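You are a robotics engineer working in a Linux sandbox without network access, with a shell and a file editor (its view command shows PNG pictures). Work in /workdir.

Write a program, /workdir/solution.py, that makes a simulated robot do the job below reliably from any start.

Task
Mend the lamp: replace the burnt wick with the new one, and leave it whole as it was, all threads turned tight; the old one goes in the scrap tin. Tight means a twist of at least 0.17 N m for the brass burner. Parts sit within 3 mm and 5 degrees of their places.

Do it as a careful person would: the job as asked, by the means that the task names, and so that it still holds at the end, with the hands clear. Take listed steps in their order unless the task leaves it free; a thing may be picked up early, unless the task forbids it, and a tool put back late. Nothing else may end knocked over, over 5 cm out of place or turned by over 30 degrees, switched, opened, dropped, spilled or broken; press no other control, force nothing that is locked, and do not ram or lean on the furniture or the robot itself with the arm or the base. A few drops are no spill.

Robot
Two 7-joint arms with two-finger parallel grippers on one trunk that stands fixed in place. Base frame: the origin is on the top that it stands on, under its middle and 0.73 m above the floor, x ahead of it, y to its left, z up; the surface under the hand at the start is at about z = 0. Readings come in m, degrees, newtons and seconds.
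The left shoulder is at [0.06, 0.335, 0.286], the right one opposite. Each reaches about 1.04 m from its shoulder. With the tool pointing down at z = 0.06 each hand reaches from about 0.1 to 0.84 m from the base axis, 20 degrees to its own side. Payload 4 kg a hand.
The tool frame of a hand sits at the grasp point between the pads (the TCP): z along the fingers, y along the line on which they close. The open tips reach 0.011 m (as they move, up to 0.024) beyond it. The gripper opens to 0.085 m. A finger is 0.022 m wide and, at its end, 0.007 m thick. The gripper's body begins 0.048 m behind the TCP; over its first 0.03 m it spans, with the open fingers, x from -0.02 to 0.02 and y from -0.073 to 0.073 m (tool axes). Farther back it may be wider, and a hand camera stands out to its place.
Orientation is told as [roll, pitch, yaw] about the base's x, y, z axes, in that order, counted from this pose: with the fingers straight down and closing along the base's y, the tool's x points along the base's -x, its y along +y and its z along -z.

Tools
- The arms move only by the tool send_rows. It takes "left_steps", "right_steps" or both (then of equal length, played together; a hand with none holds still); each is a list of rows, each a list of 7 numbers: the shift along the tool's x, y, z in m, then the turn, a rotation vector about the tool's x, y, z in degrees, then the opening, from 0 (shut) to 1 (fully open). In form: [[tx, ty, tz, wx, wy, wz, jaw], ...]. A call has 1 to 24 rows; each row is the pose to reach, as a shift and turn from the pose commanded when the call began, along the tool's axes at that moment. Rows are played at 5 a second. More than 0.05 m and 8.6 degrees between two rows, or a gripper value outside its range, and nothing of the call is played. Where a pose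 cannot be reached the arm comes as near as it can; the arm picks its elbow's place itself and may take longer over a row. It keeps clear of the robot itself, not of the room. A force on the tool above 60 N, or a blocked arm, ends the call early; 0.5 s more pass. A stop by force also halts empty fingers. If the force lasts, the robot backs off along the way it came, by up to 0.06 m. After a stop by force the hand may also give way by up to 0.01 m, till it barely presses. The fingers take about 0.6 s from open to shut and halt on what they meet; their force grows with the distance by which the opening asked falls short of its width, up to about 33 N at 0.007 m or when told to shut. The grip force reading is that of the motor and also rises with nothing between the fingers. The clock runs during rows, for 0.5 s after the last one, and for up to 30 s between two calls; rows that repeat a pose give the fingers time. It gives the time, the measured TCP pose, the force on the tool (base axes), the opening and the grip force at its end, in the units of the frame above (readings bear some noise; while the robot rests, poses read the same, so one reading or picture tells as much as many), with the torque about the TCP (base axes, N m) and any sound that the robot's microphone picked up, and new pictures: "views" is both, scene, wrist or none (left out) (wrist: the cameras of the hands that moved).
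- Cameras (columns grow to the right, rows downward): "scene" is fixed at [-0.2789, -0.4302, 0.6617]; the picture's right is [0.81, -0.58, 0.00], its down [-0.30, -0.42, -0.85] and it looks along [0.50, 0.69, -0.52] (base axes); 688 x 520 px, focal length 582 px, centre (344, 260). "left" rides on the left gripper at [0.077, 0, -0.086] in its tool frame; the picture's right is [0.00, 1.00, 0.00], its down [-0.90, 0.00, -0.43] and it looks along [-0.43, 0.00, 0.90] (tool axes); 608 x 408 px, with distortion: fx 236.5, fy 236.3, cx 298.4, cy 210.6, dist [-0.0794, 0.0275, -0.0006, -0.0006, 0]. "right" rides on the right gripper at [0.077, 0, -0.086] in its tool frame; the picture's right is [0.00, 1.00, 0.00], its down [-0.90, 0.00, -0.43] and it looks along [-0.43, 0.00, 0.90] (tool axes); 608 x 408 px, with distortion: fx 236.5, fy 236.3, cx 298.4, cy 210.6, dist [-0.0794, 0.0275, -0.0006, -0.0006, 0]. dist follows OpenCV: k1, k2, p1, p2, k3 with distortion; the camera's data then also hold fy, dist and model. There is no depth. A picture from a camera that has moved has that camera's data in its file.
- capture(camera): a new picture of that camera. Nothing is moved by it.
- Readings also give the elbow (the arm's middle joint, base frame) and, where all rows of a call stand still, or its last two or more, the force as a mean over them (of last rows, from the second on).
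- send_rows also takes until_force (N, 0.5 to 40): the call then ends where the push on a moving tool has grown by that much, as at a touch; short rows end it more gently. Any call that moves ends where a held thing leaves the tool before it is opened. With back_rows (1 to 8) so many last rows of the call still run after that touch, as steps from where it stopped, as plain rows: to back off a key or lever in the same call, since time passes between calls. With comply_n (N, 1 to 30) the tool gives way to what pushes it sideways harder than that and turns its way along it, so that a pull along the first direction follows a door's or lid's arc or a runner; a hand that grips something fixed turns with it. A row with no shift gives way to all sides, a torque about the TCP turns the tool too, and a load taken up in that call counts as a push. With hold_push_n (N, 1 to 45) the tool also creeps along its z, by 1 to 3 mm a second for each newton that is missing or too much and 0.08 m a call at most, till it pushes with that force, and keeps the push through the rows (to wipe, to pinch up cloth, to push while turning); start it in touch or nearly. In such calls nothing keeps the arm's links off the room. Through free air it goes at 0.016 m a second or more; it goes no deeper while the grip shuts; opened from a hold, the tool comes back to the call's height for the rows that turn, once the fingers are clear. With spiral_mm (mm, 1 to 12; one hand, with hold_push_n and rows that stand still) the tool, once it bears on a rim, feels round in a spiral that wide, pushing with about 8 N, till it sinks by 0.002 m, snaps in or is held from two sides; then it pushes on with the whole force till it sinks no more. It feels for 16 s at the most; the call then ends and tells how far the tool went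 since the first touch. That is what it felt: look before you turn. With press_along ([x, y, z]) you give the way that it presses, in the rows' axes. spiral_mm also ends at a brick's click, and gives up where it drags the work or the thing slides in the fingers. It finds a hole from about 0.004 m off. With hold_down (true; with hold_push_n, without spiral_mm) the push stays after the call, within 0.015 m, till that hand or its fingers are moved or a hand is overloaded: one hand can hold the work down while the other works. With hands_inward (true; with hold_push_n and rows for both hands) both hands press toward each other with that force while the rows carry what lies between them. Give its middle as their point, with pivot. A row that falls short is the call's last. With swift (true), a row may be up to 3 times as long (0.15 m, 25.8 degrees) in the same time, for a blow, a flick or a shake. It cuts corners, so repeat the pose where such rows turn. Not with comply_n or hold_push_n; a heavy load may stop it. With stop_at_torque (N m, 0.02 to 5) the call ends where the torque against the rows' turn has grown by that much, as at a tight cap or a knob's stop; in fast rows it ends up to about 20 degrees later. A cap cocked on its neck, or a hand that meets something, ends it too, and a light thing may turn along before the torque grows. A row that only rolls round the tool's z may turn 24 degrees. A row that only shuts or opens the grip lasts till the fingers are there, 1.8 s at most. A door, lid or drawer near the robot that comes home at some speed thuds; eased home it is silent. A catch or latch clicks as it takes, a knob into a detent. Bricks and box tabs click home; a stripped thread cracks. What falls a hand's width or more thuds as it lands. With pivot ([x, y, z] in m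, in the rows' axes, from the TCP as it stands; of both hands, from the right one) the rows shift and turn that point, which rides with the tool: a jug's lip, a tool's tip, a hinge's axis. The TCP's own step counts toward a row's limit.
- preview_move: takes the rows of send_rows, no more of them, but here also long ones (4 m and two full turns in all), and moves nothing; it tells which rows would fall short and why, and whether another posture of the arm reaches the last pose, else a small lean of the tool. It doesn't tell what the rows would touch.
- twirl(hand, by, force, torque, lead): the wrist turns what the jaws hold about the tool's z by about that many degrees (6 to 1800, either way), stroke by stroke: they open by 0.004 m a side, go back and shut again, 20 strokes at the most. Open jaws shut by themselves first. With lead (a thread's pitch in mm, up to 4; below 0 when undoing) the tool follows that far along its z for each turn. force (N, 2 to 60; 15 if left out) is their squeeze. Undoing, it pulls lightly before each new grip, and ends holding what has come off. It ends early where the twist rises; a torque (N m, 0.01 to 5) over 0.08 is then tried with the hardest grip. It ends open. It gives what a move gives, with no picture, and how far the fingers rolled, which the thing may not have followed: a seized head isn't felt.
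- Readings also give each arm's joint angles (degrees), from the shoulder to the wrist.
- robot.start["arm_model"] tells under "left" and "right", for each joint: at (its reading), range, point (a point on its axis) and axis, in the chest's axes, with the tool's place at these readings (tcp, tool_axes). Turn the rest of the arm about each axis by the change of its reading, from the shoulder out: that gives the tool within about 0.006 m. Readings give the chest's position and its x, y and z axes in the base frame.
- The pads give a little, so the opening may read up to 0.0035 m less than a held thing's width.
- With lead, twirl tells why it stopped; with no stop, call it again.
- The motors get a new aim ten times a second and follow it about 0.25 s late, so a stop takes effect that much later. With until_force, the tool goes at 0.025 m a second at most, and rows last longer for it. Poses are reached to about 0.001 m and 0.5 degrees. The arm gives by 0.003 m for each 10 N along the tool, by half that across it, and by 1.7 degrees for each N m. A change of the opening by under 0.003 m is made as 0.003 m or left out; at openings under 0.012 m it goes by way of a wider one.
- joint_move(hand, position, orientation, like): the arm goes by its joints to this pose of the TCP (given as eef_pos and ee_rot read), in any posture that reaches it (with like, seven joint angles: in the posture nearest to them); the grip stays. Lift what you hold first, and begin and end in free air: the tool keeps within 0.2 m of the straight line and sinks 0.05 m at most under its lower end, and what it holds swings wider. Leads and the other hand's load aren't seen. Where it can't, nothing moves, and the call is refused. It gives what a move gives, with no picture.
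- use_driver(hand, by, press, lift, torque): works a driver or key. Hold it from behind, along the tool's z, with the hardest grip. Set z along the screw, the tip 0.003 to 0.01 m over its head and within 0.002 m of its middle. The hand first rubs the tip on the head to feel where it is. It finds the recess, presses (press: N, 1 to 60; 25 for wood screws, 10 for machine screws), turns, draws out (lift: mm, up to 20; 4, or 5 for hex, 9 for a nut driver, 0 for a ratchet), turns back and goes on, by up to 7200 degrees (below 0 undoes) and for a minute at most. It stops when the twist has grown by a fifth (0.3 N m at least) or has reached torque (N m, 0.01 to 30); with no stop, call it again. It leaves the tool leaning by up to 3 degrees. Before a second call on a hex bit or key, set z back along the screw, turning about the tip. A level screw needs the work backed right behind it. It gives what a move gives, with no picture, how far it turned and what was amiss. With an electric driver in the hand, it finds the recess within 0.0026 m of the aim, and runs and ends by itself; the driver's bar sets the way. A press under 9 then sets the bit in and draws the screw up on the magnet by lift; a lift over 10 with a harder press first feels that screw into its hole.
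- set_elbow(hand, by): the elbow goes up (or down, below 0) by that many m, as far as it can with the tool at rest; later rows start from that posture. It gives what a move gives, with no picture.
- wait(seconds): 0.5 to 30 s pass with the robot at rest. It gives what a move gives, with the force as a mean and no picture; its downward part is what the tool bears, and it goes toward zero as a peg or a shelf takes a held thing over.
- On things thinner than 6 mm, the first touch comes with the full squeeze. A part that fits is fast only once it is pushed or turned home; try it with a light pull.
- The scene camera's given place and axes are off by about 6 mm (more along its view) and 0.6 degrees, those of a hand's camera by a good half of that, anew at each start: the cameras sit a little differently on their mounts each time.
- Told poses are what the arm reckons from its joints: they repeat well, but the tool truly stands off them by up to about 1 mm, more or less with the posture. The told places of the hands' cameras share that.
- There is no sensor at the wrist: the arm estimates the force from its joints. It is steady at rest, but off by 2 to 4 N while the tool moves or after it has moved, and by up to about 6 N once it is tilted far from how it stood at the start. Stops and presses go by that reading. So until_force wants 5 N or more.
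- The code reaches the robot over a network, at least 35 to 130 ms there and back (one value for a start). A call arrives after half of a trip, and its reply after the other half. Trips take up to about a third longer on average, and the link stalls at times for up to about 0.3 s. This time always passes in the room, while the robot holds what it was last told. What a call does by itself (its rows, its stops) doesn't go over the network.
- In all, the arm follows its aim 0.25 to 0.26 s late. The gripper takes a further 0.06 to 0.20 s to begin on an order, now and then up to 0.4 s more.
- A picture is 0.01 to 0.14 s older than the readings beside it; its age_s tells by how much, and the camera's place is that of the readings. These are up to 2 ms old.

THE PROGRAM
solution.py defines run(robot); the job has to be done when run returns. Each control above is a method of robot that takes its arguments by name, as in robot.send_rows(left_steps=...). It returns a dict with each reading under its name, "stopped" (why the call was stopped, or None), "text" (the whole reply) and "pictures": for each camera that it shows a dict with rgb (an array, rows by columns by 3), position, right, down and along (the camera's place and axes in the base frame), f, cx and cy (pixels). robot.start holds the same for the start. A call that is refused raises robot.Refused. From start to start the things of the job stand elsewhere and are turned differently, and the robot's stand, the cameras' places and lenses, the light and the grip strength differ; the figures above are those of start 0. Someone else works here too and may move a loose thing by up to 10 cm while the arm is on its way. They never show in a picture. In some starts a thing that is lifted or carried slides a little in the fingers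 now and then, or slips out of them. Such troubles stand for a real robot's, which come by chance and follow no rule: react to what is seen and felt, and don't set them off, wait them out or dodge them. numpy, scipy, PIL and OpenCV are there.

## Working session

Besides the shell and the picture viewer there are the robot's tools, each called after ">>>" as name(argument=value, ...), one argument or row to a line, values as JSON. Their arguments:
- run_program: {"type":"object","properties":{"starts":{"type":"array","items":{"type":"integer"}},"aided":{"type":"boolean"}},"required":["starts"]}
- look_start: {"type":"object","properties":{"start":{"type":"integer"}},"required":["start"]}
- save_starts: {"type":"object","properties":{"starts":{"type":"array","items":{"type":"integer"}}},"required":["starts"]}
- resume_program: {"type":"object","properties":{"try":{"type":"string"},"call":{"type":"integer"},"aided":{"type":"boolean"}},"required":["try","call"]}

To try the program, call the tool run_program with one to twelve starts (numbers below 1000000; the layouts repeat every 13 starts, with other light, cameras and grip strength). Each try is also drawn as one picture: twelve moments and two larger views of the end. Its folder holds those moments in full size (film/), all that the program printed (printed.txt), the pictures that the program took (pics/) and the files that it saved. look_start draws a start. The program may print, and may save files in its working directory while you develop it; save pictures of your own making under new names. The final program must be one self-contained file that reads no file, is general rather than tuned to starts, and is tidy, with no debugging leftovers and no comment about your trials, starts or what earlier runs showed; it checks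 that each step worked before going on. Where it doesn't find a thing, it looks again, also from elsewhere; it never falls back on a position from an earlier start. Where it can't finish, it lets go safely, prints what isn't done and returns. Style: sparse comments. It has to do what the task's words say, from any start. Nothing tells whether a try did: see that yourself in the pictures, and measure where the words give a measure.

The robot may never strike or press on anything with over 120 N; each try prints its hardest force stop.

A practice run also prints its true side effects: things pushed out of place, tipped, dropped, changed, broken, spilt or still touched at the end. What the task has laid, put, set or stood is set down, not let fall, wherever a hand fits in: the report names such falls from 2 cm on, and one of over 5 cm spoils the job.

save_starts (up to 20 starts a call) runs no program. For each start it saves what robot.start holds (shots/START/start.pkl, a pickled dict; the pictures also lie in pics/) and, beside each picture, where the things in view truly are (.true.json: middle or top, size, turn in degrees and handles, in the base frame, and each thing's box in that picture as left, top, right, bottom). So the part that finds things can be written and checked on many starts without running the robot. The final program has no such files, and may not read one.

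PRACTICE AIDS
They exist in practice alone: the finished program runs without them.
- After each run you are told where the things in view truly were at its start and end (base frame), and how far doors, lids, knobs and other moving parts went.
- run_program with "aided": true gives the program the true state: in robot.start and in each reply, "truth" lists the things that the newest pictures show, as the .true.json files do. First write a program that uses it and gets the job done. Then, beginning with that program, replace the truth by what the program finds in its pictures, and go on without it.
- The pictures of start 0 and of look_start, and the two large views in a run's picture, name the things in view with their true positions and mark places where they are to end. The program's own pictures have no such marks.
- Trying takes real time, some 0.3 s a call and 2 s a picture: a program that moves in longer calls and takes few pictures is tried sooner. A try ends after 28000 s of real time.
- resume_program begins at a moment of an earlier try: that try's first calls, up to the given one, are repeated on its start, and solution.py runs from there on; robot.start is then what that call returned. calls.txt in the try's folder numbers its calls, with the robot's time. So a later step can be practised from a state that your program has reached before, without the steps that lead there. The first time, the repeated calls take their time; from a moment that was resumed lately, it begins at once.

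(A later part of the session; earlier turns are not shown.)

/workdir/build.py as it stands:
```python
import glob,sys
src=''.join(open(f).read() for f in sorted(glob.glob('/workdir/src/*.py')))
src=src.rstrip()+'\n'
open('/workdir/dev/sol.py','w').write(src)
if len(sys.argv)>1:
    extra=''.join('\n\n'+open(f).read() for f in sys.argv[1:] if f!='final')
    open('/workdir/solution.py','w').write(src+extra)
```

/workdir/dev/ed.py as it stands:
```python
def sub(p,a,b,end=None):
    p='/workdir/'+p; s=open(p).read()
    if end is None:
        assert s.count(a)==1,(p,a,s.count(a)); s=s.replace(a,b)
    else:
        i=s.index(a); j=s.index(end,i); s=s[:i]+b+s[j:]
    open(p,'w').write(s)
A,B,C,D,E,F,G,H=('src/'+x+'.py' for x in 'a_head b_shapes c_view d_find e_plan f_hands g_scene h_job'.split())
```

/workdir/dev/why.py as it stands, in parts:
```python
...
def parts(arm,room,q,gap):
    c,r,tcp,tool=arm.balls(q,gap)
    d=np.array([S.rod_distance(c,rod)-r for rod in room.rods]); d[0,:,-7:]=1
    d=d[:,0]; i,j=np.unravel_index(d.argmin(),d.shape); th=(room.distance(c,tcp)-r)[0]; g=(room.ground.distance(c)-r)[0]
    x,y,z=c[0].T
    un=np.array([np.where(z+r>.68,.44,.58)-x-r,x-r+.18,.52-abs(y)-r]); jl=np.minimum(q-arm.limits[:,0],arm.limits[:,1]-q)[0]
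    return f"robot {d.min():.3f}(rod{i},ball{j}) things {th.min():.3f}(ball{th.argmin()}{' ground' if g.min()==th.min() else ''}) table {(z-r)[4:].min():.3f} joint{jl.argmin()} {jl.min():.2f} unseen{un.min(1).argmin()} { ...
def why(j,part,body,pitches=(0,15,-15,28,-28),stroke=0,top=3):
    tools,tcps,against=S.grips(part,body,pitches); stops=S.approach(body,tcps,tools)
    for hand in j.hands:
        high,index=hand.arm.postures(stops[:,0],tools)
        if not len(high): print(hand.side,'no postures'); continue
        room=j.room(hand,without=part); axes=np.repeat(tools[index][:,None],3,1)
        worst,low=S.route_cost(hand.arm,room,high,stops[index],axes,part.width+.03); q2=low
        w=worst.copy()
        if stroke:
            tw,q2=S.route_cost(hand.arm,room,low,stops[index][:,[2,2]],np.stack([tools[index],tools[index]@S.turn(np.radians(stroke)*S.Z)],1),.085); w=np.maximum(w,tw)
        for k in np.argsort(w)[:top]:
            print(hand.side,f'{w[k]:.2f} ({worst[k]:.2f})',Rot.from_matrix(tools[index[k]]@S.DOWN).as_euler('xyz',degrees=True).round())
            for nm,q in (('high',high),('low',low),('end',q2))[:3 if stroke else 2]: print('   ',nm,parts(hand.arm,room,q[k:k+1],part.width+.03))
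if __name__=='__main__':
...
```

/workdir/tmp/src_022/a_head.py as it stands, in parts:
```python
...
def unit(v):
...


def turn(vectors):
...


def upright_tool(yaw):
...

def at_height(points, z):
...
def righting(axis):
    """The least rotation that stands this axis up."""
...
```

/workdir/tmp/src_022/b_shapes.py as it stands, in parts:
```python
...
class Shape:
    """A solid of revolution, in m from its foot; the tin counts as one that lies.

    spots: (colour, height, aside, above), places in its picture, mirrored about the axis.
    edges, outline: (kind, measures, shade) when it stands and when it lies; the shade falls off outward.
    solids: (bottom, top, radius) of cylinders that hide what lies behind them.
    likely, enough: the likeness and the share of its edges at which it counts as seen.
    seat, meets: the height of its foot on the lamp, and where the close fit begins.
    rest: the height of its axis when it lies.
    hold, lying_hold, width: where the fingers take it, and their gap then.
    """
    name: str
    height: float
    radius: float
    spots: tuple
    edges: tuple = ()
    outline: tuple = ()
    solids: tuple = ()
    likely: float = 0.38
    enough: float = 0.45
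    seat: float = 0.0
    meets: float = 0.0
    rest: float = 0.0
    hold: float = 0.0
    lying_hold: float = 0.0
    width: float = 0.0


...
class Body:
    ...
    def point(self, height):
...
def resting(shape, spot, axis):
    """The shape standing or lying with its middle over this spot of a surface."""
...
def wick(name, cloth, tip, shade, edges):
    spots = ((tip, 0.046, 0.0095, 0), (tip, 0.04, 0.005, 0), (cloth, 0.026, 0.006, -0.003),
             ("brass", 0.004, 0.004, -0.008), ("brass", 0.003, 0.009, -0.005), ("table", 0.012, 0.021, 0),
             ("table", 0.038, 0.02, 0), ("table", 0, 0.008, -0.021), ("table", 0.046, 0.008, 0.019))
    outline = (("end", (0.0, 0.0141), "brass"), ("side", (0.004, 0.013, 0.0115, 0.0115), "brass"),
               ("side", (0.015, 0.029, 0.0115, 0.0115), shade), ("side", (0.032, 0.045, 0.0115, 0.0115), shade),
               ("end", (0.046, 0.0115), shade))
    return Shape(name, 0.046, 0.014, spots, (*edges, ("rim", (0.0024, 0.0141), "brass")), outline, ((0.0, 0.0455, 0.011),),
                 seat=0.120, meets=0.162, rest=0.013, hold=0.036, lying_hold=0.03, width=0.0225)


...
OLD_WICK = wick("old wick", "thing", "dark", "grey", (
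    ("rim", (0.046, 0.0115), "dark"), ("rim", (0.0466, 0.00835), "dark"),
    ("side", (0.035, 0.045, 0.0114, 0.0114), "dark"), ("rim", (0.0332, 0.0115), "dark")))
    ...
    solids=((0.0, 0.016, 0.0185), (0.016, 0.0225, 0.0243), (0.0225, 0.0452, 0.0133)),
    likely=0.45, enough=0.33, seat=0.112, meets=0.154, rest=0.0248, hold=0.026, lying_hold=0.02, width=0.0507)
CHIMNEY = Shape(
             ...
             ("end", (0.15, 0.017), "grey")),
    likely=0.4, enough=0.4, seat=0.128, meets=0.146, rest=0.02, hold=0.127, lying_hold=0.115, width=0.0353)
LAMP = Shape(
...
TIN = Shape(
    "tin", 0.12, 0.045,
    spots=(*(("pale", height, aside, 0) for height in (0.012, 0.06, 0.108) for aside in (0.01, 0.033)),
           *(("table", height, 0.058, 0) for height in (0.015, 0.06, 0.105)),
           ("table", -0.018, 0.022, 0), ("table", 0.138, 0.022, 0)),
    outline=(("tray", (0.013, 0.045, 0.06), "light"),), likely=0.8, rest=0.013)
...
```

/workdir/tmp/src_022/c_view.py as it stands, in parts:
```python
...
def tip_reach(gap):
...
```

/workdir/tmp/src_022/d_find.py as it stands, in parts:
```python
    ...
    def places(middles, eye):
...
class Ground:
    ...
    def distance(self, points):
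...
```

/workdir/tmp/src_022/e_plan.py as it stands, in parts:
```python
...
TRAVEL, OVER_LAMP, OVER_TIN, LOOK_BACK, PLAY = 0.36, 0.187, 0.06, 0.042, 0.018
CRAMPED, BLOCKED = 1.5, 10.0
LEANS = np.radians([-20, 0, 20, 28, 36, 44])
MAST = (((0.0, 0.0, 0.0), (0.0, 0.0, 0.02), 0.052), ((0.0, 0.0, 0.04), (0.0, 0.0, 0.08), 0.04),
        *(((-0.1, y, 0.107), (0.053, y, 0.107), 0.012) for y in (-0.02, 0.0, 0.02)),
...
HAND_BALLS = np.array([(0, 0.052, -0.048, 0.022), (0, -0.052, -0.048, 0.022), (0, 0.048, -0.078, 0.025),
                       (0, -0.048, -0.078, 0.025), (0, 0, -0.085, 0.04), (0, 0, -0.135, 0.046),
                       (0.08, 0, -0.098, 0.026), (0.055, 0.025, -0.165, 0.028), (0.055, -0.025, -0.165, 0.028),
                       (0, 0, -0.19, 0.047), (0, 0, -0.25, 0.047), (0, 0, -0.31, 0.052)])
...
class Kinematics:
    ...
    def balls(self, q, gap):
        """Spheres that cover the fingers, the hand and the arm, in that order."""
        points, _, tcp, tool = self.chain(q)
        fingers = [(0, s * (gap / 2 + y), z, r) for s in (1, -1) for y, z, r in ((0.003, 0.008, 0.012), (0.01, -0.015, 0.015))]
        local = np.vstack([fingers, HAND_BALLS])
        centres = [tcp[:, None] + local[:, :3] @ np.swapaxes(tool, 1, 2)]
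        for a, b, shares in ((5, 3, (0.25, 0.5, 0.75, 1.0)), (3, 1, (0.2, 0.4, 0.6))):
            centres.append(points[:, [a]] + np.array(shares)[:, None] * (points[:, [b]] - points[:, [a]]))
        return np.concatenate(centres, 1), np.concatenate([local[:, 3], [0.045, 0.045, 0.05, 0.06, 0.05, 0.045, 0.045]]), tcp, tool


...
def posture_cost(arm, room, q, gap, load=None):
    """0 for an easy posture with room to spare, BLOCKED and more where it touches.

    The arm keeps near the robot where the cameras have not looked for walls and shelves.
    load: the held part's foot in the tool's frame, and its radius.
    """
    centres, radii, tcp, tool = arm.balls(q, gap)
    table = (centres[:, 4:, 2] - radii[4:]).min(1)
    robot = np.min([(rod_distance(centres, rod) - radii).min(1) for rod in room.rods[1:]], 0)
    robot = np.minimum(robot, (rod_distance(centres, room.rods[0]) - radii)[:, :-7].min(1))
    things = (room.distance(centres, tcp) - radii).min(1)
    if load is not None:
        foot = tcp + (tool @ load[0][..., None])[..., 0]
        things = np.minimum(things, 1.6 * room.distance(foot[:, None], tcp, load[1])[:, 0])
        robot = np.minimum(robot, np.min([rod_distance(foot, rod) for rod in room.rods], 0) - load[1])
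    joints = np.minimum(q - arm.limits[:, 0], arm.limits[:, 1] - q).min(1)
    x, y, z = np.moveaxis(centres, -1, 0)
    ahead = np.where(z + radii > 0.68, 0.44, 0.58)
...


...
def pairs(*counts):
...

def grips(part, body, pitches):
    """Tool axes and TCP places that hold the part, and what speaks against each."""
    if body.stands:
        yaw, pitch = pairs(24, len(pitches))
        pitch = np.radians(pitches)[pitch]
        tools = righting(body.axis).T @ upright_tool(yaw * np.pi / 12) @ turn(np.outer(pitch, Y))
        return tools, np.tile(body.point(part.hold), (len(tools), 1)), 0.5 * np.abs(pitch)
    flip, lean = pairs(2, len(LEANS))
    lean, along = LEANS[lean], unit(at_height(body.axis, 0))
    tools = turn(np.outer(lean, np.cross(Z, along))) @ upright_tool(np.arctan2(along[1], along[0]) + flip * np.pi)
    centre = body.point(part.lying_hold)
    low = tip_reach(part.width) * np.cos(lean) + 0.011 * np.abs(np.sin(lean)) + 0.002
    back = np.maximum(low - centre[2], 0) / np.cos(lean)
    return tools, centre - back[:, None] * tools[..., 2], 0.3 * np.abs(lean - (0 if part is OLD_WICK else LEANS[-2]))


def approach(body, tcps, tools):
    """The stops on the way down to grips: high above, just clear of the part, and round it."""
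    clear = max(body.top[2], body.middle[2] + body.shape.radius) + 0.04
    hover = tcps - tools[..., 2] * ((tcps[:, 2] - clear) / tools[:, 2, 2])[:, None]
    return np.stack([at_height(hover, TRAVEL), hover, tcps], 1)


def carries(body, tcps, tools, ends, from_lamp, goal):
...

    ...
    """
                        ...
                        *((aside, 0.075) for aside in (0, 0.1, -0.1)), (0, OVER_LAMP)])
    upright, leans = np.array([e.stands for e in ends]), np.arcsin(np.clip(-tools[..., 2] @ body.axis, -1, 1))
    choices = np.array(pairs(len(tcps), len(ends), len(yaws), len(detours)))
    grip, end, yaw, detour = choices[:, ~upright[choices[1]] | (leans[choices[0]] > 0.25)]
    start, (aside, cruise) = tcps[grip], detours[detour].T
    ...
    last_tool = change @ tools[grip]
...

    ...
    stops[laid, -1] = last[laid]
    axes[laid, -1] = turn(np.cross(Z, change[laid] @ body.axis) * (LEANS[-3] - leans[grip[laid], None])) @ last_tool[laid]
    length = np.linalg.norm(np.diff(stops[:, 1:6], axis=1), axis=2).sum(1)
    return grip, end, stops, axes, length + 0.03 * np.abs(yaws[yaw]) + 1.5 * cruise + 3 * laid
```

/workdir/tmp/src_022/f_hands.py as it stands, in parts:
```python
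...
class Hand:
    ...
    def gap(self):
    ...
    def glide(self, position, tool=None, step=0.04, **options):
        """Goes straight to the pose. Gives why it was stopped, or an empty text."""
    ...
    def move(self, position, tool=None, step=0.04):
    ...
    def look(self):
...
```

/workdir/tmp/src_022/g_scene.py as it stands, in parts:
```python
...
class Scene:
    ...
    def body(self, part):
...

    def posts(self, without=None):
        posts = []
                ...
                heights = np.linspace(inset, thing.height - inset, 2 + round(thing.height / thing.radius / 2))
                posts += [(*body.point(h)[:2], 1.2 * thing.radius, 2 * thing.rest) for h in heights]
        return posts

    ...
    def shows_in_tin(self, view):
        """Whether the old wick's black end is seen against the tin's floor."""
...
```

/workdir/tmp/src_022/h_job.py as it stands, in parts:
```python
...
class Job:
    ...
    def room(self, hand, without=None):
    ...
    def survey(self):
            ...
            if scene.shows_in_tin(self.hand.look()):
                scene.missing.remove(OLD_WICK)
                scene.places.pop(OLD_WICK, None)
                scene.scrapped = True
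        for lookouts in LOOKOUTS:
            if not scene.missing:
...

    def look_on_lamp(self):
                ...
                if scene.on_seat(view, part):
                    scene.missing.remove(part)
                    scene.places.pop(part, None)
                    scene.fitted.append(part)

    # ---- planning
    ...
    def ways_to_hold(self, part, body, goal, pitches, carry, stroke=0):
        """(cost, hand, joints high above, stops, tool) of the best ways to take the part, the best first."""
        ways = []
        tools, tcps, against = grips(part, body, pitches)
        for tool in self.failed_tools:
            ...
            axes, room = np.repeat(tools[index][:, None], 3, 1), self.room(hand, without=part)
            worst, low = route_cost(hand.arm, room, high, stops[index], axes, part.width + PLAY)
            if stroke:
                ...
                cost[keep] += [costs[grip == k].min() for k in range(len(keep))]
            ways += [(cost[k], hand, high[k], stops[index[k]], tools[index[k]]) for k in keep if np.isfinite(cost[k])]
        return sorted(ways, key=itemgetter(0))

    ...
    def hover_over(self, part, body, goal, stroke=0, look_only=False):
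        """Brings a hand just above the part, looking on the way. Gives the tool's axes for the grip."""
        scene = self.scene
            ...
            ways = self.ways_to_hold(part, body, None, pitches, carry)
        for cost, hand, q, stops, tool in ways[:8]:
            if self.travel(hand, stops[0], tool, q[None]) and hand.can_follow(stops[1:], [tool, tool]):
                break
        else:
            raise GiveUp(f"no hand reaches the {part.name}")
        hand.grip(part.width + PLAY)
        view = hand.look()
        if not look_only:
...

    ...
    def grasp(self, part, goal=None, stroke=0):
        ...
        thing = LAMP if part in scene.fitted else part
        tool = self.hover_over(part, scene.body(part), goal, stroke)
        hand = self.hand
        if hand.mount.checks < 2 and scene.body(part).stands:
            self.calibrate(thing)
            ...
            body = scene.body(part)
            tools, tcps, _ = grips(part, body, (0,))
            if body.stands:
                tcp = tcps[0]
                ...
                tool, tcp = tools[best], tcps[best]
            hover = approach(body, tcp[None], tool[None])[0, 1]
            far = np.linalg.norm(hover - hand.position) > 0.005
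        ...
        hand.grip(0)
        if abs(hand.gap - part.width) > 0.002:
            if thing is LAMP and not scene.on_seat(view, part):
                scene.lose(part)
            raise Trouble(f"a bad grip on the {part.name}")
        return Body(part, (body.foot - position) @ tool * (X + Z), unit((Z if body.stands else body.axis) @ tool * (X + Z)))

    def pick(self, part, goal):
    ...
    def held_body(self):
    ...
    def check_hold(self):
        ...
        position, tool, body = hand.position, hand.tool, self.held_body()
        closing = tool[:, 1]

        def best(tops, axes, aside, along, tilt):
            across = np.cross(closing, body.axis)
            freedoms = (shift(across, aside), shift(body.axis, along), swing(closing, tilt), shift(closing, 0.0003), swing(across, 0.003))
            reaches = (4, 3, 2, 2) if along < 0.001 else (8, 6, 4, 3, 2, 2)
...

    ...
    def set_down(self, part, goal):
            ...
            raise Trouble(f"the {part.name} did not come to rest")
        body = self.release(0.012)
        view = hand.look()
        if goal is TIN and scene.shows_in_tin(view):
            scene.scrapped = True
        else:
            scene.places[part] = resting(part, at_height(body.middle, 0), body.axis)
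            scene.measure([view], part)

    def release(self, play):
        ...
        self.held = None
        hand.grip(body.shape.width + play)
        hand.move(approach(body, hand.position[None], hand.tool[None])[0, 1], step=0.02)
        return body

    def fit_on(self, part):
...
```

```bash
cd /workdir && cat > tmp/e5.py <<'E'
import sys; sys.path.insert(0,'/workdir/dev')
from ed import *
sub(B,'hold, lying_hold, width: where the fingers take it, and their gap then.','hold, lying_holds, width: where the fingers take it, and their gap then.')
sub(B,'lying_hold: float = 0.0','lying_holds: tuple = ()')
sub(B,'lying_hold=0.03,','lying_holds=(0.03,),')
sub(B,'lying_hold=0.02,','lying_holds=(0.02,),')
sub(B,'lying_hold=0.115,','lying_holds=(0.115, 0.14, 0.075),')
sub(E,'LEANS = np.radians([-20, 0, 20, 28, 36, 44])\n','''FINGER_BALLS = np.array([(0.005, 0.0035, 0.014, 0.0065), (-0.005, 0.0035, 0.014, 0.0065), (0, 0.003, 0.0, 0.011), (0, 0.01, -0.018, 0.015)])
''')
sub(E,'''        fingers = [(0, s * (gap''','''        local = np.vstack([FINGER_BALLS, FINGER_BALLS * (1, -1, 1, 1), HAND_BALLS])
        spread = np.multiply.outer(np.repeat([0.5, -0.5, 0], [4, 4, len(HAND_BALLS)]), Y) * np.reshape(gap, (-1, 1, 1))
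        centres = [tcp[:, None] + (local[:, :3] + spread) @ np.swapaxes(tool, 1, 2)]
''','        for a, b, shares in')
sub(E,'table = (centres[:, 4:, 2] - radii[4:]).min(1)','table = (centres[:, 8:, 2] - radii[8:]).min(1)')
sub(E,'''    things = (room.distance(centres, tcp) - radii).min(1)
''','''    things = (room.distance(centres, tcp) - radii + 0.007 * (np.arange(len(radii)) < 8)).min(1)
''')
sub(E,'def grips(','''def grips(part, body, pitches):
    """Tool axes, TCP places and gaps that hold the part, and what speaks against each."""
    if body.stands:
        yaw, pitch = pairs(24, len(pitches))
        pitch = np.radians(pitches)[pitch]
        tools = righting(body.axis).T @ upright_tool(yaw * np.pi / 12) @ turn(np.outer(pitch, Y))
        return tools, np.tile(body.point(part.hold), (len(tools), 1)), np.full(len(tools), part.width), 0.5 * np.abs(pitch)
    kinds = [(askew, hold, part.width + abs(askew) / 3000) for askew in (0, 25, -25) for hold in part.lying_holds]
    kinds += [(90, part.height / 2, part.height)] * (part.height < 0.06)
    leans, rolls = np.radians([-40, -20, 0, 20, 28, 36, 44]), np.radians([0, 18, -18])
    kind, lean, roll, flip = pairs(len(kinds), len(leans), len(rolls), 2)
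    (askew, hold, gap), lean, roll = np.array(kinds)[kind].T, leans[lean], rolls[roll]
    heading = np.arctan2(body.axis[1], body.axis[0]) + np.radians(askew)
    tools = turn(np.outer(heading, Z)) @ turn(np.outer(roll, X)) @ turn(np.outer(lean, Y)) @ upright_tool(flip * np.pi)
    centres = body.foot + np.outer(hold, body.axis)
    low = np.abs(tools[:, 2]) @ (0.011, 0, tip_reach(part.width)) + np.abs(tools[:, 2, 1]) * (gap + PLAY) / 2 + 0.002
    back = np.maximum(low - centres[:, 2], 0) / -tools[:, 2, 2]
    against = 0.3 * np.abs(lean - 0.5 * (part is not OLD_WICK)) + np.abs(roll) + 0.6 * (askew != 0) + 0.2 * (hold != part.lying_holds[0])
    keep = (askew < 90) | (roll == 0)
    return tools[keep], (centres - back[:, None] * tools[..., 2])[keep], gap[keep], against[keep]


''','def approach(')
sub(E,'''    hover = tcps - tools[..., 2] * ((tcps[:, 2] - clear) / tools[:, 2, 2])[:, None]
''','''    hover = tcps - tools[..., 2] * np.clip((tcps[:, 2] - clear) / tools[:, 2, 2], 0, 0.07)[:, None]
''')
sub(E,'''    upright, leans = np.array([e.stands for e in ends]), np.arcsin(np.clip(-tools[..., 2] @ body.axis, -1, 1))
''','''    upright = np.array([e.stands for e in ends])
    leaning = (tools[..., 2] @ body.axis < -0.25) & (np.abs(tools[..., 1] @ body.axis) < 0.5)
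''')
sub(E,'(leans[choices[0]] > 0.25)]','leaning[choices[0]]]')
sub(E,'''    axes[laid, -1] = turn(''','''    heading = np.arctan2(*(change[laid] @ body.axis).T[1::-1])
    heading_now = np.arctan2(last_tool[laid, 1, 0], last_tool[laid, 0, 0])
    axes[laid, -1] = turn(np.outer(heading, Z)) @ turn(0.5 * Y) @ upright_tool(np.pi * (np.cos(heading - heading_now) > 0))
''','    length = np.linalg.norm')
sub(G,'''                posts += [(*body.point(h)[:2], 1.2 * thing.radius, 2 * thing.rest) for h in heights]
''','''                posts += [(*body.point(h)[:2], thing.radius, 2 * thing.rest) for h in heights]
                if thing is TIN:
                    corners = body.middle + np.array([(1, 1), (1, -1), (-1, 1), (-1, -1)]) @ (0.04 * body.axis, 0.025 * np.cross(Z, body.axis))
                    posts += [(*corner[:2], 0.02, 2 * thing.rest) for corner in corners]
''')
sub(H,'''        """(cost, hand, joints high above, stops, tool) of''','''        """(cost, hand, joints high above, stops, number of the grip) of''')
sub(H,'tools, tcps, against = grips(part, body, pitches)','tools, tcps, gaps, against = grips(part, body, pitches)')
sub(H,'stops[index], axes, part.width + PLAY)','stops[index], axes, gaps[index] + PLAY)')
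sub(H,'stops[index[k]], tools[index[k]]) for k in keep','stops[index[k]], index[k]) for k in keep')
sub(H,'''Gives the tool's axes for the grip."""''','''Gives the number of the grip."""''')
sub(H,'''        for cost, hand, q, stops, tool in ways[:8]:
            if''','''        tools, _, gaps, _ = grips(part, body, pitches)
        for cost, hand, q, stops, grip in ways[:8]:
            tool = tools[grip]
            if''')
sub(H,'''        hand.grip(part.width + PLAY)
        view = hand.look()''','''        hand.grip(gaps[grip] + PLAY)
        view = hand.look()''')
sub(H,'''{part.name}")
        return tool
''','''{part.name}")
        return grip
''')
sub(H,'''        tool = self.hover_over(part, scene.body(part), goal, stroke)
        hand = self.hand
''','''        grip = self.hover_over(part, scene.body(part), goal, stroke)
        hand, tool = self.hand, self.hand.aim[1]
''')
sub(H,'''            tools, tcps, _ = grips(part, body, (0,))
''','''            tools, tcps, _, _ = grips(part, body, (0,))
            tool, tcp = (tool, tcps[0]) if body.stands else (tools[grip], tcps[grip])
''','            hover = approach(body')
sub(H,'''        if abs(hand.gap - part.width) > 0.002:
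            if thing''','''        if not body.stands and hand.gap > 0.012:
            return self.as_gripped(body)
        if abs(hand.gap - part.width) > 0.002:
            if thing''')
sub(H,'''unit((Z if body.stands else body.axis) @ tool * (X + Z)))
''','''unit(Z @ tool * (X + Z)))

    def as_gripped(self, body):
        """A lying part in the tool's frame, once the fingers have lined it up across or along their way."""
        part, position, tool = body.shape, self.hand.position, self.hand.tool
        axis = body.axis @ tool
        endwise = abs(axis[1]) > 0.8
        hold = part.height / 2 if endwise else (position - body.foot) @ body.axis
        axis = unit(axis * (Y if endwise else X + Z))
        return Body(part, (body.point(hold) - position) @ tool * (X + Z) - hold * axis, axis)
''')
sub(H,'''        closing = tool[:, 1]

''','''        closing = tool[:, 1]
        if abs(closing @ body.axis) > 0.5:
            return view, body

''')
sub(H,'''        hand.grip(body.shape.width + play)
        hand.move(approach''','''        hand.grip(hand.gap + play)
        hand.glide(approach''')
sub(H,'''        body = self.release(0.012)
        view = hand.look()
        if goal is TIN and scene.shows_in_tin(view):
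            scene.scrapped = True
        else:
            scene.places[part] = resting(part, at_height(body.middle, 0), body.axis)
            scene.measure''','''        scene.places[part] = resting(part, at_height(self.held_body().middle, 0), body.axis)
        self.release(0.012)
        view = hand.look()
        if goal is TIN and scene.shows_in_tin(view):
            scene.scrap()
        else:
            scene.measure''')
sub(H,'''None])[0, 1], step=0.02)
        return body
''','''None])[0, 1], step=0.02)
''')
sub(H,'''                scene.missing.remove(OLD_WICK)
                scene.places.pop(OLD_WICK, None)
                scene.scrapped = True
''','''                scene.scrap()
''')
sub(H,'''                    scene.missing.remove(part)
                    scene.places.pop(part, None)
                    scene.fitted.append(part)
''','''                    scene.forget(part)
                    scene.fitted.append(part)
''')
sub(G,'''    def posts(self''','''    def forget(self, part):
        self.places.pop(part, None)
        self.missing = [thing for thing in self.missing if thing is not part]

    def scrap(self):
        self.forget(OLD_WICK)
        self.scrapped = True

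    def posts(self''')
sub('dev/why.py','tools,tcps,against=','tools,tcps,gaps,against=')
sub('dev/why.py','axes,part.width+.03)','axes,gaps[index]+S.PLAY)')
sub('dev/why.py','q[k:k+1],part.width+.03)','q[k:k+1],gaps[index[k]]+S.PLAY)')
sub('dev/why.py','(z-r)[4:]','(z-r)[8:]')
E
python3 tmp/e5.py && python3 build.py && python3 - <<'E'
import sys; sys.path.insert(0,'dev')
from vis import *
np.set_printoptions(precision=2,suppress=True)
b=S.resting(S.NEW_WICK,np.array([.2,0,0]),np.array([0,1.,0]))
T,P,G,A=S.grips(S.NEW_WICK,b,(0,)); print(len(T))
for k in (0,18,19,20,24,-1): print(k,T[k,:,2],T[k,:,1],P[k]*1000,G[k],A[k])
E
time python3 dev/mc.py 16 v
```

```text
140
0 [ 0.    0.64 -0.77] [-1.  0.  0.] [200.    -4.83  27.1 ] 0.0225 0.3594395102393196
18 [-0.   -0.34 -0.94] [-1.  0.  0.] [200.    12.41  27.87] 0.0225 0.04528024488034023
19 [-0.   -0.34 -0.94] [ 1. -0.  0.] [200.    12.41  27.87] 0.0225 0.04528024488034023
20 [-0.29 -0.34 -0.89] [-0.95  0.    0.31] [206.45  14.6   32.87] 0.0225 0.3594395102393195
24 [-0.   -0.47 -0.88] [-1.  0.  0.] [200.    14.94  27.94] 0.0225 0.0033923428324763136
-1 [ 0.69 -0.   -0.72] [0. 1. 0.] [186.9    0.    26.57] 0.046 0.8803834612632515
020_start13 new wick True [0.184 0.612 0.013] lamp 0.45 tin 0.682 ground 0.073
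020_start13 old wick True [0.117 0.303 0.013] lamp 0.136 tin 0.381 ground 0.144
020_start14 old wick True [0.241 0.401 0.013] lamp 0.145 tin 0.282 ground 0.05
020_start14 new wick True [ 0.579 -0.179  0.013] lamp 0.549 tin 0.641 ground 0.022
020_start15 old wick True [0.096 0.228 0.013] lamp 0.096 tin 0.444 ground 0.192
020_start16 old wick True [0.252 0.249 0.013] lamp 0.088 tin 0.47 ground 0.085
020_start16 new wick True [ 0.534 -0.063  0.013] lamp 0.455 tin 0.428 ground 0.063
020_start17 old wick True [0.079 0.07  0.013] lamp 0.078 tin 0.279 ground 0.15
020_start18 old wick True [0.453 0.205 0.013] lamp 0.28 tin 0.437 ground 0.032
020_start18 burner False [0.14  0.266 0.023] lamp 0.107 tin 0.361 ground 0.191
020_start18 new wick True [0.    0.568 0.013] lamp 0.44 tin 0.677 ground 0.022
021_start21 old wick True [0.327 0.334 0.013] lamp 0.237 tin 0.475 ground 0.017
020_start20 new wick True [0.545 0.111 0.013] lamp 0.344 tin 0.453 ground 0.045
020_start20 burner True [0.232 0.324 0.025] lamp 0.145 tin 0.424 ground 0.041
020_start23 new wick True [0.539 0.083 0.013] lamp 0.254 tin 0.58 ground 0.042
020_start23 burner False [ 0.415 -0.01   0.023] lamp 0.099 tin 0.428 ground 0.143
020_start23 chimney True [ 0.488 -0.005  0.02 ] lamp 0.169 tin 0.498 ground 0.081
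021_start22 old wick True [0.278 0.433 0.013] lamp 0.375 tin 0.618 ground 0.07
('burner', False) 22 [0.86 0.91]
('burner', True) 22 [0.91 0.95]
('chimney', False) 22 [1. 1.]
('chimney', True) 22 [0.95 0.95]
('new wick', True) 44 [0.82 0.86]
('old wick', True) 44 [0.82 0.82]
real	2m39.869s
user	2m39.487s
sys	0m0.403s
```

```bash
cd /workdir && ls && cat build.py && wc -l src/* && ls runs | tail -20 && cat dev/drop.py && cat dev/trace.py
```

```text
build.py
dev
lib0.py
mont.py
pics
runs
shots
solution.py
src
start0
tmp
import glob,sys
src=''.join(open(f).read() for f in sorted(glob.glob('/workdir/src/*.py')))
src=src.rstrip()+'\n'
open('/workdir/dev/sol.py','w').write(src)
if len(sys.argv)>1:
    extra=''.join('\n\n'+open(f).read() for f in sys.argv[1:] if f!='final')
    open('/workdir/solution.py','w').write(src+extra)
   62 src/a_head.py
  138 src/b_shapes.py
  233 src/c_view.py
  114 src/d_find.py
  230 src/e_plan.py
  119 src/f_hands.py
  157 src/g_scene.py
  549 src/h_job.py
 1602 total
021_start26
021_start27
021_start28
021_start29
021_start31
021_start33
021_start36
021_start38
022_start39
022_start40
022_start41
022_start42
022_start43
022_start44
022_start45
022_start46
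022_start47
022_start48
022_start49
022_start50
# ---- dev test: let a carried part go now and then, to practise the recovery
_drop = {"rng": None, "left": 3, "at": None}
_place0, _move0 = Job.place, Hand.move
def _dplace(self, goal):
    if _drop["rng"] is None: _drop["rng"] = np.random.default_rng(int(abs(self.scene.places[LAMP].foot[0]) * 1e7))
    rng = _drop["rng"]
    _drop["at"] = rng.integers(2, 6) if _drop["left"] and self.held_body().stands and rng.random() < 0.45 else None
    try: _place0(self, goal)
    finally: _drop["at"] = None
def _dmove(self, position, tool=None, step=0.04):
    if _drop["at"] is not None:
        _drop["at"] -= 1
        if _drop["at"] <= 0:
            _drop["at"] = None; _drop["left"] -= 1
            row = self.row(position, self.aim[1] if tool is None else tool); count = int(max(np.linalg.norm(row[:3]) / step, np.linalg.norm(row[3:6]) / 8)) + 1
            k = _drop["rng"].integers(1, count + 1); body = _T["job"].held_body()
            self.play([np.append(row[:6] * min(i, count) / count, 0 if i < k else (body.shape.width + .006) / FULL_GAP) for i in range(1, k + 3)])
            print("test drop of the", body.shape.name, "from", _r(_T["job"].held_body().foot, 3))
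            self.robot.wait(seconds=1); _T["n"] += 0
            raise Trouble("dropped for the test")
    _move0(self, position, tool, step)
Job.place, Hand.move = _dplace, _dmove
# ---- dev logging only
import pickle as _pk, time as _tm, traceback as _tb, functools as _ft
_T = {"n": 0, "pic": {}, "views": [], "fits": [], "truth": [], "out": None, "clock": 0, "job": None, "replies": [], "states": []}
def _say(*a):
    _T["out"].write(" ".join(str(x) for x in a) + "\n"); _T["out"].flush()
def _r(v, n=4): return np.round(np.array(v, float), n).tolist()
def _b(b): return f"{b.shape.name}@{_r(b.foot)} ax{_r(b.axis,3)}" if isinstance(b, Body) else getattr(b, "name", b)
class _Proxy:
    def __init__(s, robot): s._r = robot; s.start = robot.start; s.Refused = robot.Refused
    def __getattr__(s, name):
        f = getattr(s._r, name)
        def call(**k):
            _T["n"] += 1
            side = k.get("hand") or k.get("camera") or ("left" if "left_steps" in k else "right")
            try: r = f(**k)
            except s.Refused as e:
                _say(f"  [{_T['n']}] {name} {side} REFUSED {e}"); raise
            for c, p in (r.get("pictures") or {}).items(): _T["pic"][id(p)] = (f"{_T['n']:03d}_{c}", p)
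            if "truth" in r and r.get("pictures"): _T["truth"].append((_T["n"], r["truth"]))
            _T["replies"].append((_T["n"], name, k, {a: b for a, b in r.items() if a not in ("pictures", "arm_model")}))
            if name == "capture": _say(f"  [{_T['n']}] capture {side}")
            elif name == "preview_move": _say(f"  [{_T['n']}] preview {side}", r["text"][:300].replace("\n", " | ") if "fall short" in r["text"] else "ok")
            else:
                _T["clock"] = r.get("clock", 0); rows = k.get(side + "_steps")
                o = {a: b for a, b in k.items() if not a.endswith("_steps") and a not in ("hand", "like", "position", "orientation")}
                _say(f"  [{_T['n']}] {_T['clock']:.0f}s {name[:5]} {side[0]}", f"n{len(rows)}" if rows else "", o or "", _r(r[side + "_eef_pos"]), _r(r[side + "_ee_rot"], 1), "F", _r(r[side + "_wrist_force"], 1), "M", _r(r[side + "_moment"], 2), "gap", r[side + "_finger_gap"],
                     ("STOP " + r["stopped"].replace("the force on the tool changed by as much as was asked", "touch").replace("; the commanded pose is now the measured one", "").replace("stopped in ", "")) if r["stopped"] else "", " ".join(l for l in r["text"].split("\n") if "sound" in l.lower() or "rolled" in l.lower() or "heard" in l.lower()))
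            return r
        return call
_vi = View.__init__
def _vinit(self, picture, p, t, gap, mount):
    _vi(self, picture, p, t, gap, mount)
    self.tag = _T["pic"].pop(id(picture), ("?",))[0]
    _T["views"].append(dict(tag=self.tag, tcp=p, tool=t, gap=gap, offset=mount.offset.copy(), place=mount.place, axes=mount.axes))
View.__init__ = _vinit
_fit = fit
def fit(views, body, freedoms=STANDING, others=(), reaches=(8, 8, 6, 4, 3, 2, 2), calibrate=False):
    b, s = _fit(views, body, freedoms, others, reaches, calibrate)
    if tuple(reaches) in ((8, 8, 6, 4, 3, 2, 2), (4, 3, 2, 2)): _say("    fit", [v.tag for v in views], _b(b), "moved", _r((b.middle - body.middle) * 1000, 1), f"sup {s:.2f}", ("mount " + str(_r(views[0].mount.offset * 1000, 1))) if calibrate else "")
    j = _T["job"]
    _T["fits"].append(dict(tags=[v.tag for v in views], name=body.shape.name, fitted=[p.name for p in j.scene.fitted], start=(body.foot, body.axis), end=(b.foot, b.axis), support=s, offset=views[0].mount.offset.copy(),
                           others=[(o.shape.name, o.foot, o.axis) for o in others], held=j.held is not None and j.held.shape is body.shape, freedoms=np.array(freedoms), reaches=reaches))
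    return b, s
_find = find
def find(views, ground, shape, avoid, near=None, lying=False):
    s, b = _find(views, ground, shape, avoid, near, lying)
    _say("    find", len(views), _b(b), f"score {s:.2f}", "near" if near is not None else "", "lying" if lying else "")
    return s, b
def _wrap(cls, name):
    f = getattr(cls, name)
    @_ft.wraps(f)
    def g(self, *a, **k):
        t = _tm.process_time()
        if name not in ("refine", "check_hold"): _say(f"> {name}", *[_b(x) for x in a if isinstance(x, (Body, Shape))], f"t={_T['clock']:.0f}")
        r = f(self, *a, **k)
        if name == "ways_to_hold": _say("    ways", [(round(float(w[0]), 2), w[1].side[0]) for w in r[:5]], f"cpu {_tm.process_time()-t:.1f}")
        elif name == "refine": _say("    -> refine", _b(r[0]), f"sup {r[1]:.2f}") if not r[0].stands else 0
        elif name == "check_hold": _say("    -> hold", r[0].tag, _b(r[1]), "tcp at", round(float((self.hand.position - r[1].foot) @ r[1].axis), 4), "best", round(max(f["support"] for f in _T["fits"][-25:]), 2), "regrip" if self.regrip else "")
        elif isinstance(r, (bool, np.bool_, float)) or name == "on_seat": _say("    ->", name, round(r, 4) if isinstance(r, float) else bool(r))
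        return r
    setattr(cls, name, g)
for _n in "survey pick place grasp tighten unscrew fit_on set_down recover finish look_on_lamp calibrate ways_to_hold check_hold".split():
    if hasattr(Job, _n): _wrap(Job, _n)
for _n in "on_seat burner_rise shows_in_tin lamp_is_lifted refine".split():
    if hasattr(Scene, _n): _wrap(Scene, _n)
_ti = Trouble.__init__
def _tinit(self, *a): _ti(self, *a); _say("!! Trouble", *a)
Trouble.__init__ = _tinit
_ji = Job.__init__
def _jinit(self, *a): _T["job"] = self; _ji(self, *a)
Job.__init__ = _jinit
_step = Job.step
def _jstep(self):
    s = self.scene; g = s.ground; B = lambda b: b and (b.shape.name, b.foot, b.axis)
    _T["states"].append(dict(n=_T["n"], places=[B(b) for b in s.places.values()], missing=[x.name for x in s.missing], fitted=[x.name for x in s.fitted], flags={k: v for k, v in vars(s).items() if isinstance(v, bool)},
        ground={k: np.packbits(getattr(g, k)) for k in ("empty", "covered", "top")}, held=B(self.held), regrip=self.regrip, hand=self.hand and self.hand.side,
        hands=[dict(aim=h.aim, opening=h.opening, mount=dict(vars(h.mount))) for h in self.hands], readings={k: v for k, v in self.hands[0].readings.items() if k not in ("pictures", "truth")}))
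    _step(self)
Job.step = _jstep
_run = run
def run(robot):
    _T["out"] = open("trace.txt", "w")
    for c, p in robot.start.get("pictures", {}).items(): _T["pic"][id(p)] = (f"000_{c}", p)
    if "truth" in robot.start: _T["truth"].append((0, robot.start["truth"]))
    try: globals().get("dev_run", _run)(_Proxy(robot))
    except Exception:
        _say(_tb.format_exc()); print(_tb.format_exc()[-600:])
    finally:
        _pk.dump({k: _T[k] for k in ("views", "fits", "truth", "replies", "states")}, open("log.pkl", "wb"))
        print(f"clock {_T['clock']:.0f} calls {_T['n']} cpu {_tm.process_time():.0f}")
```

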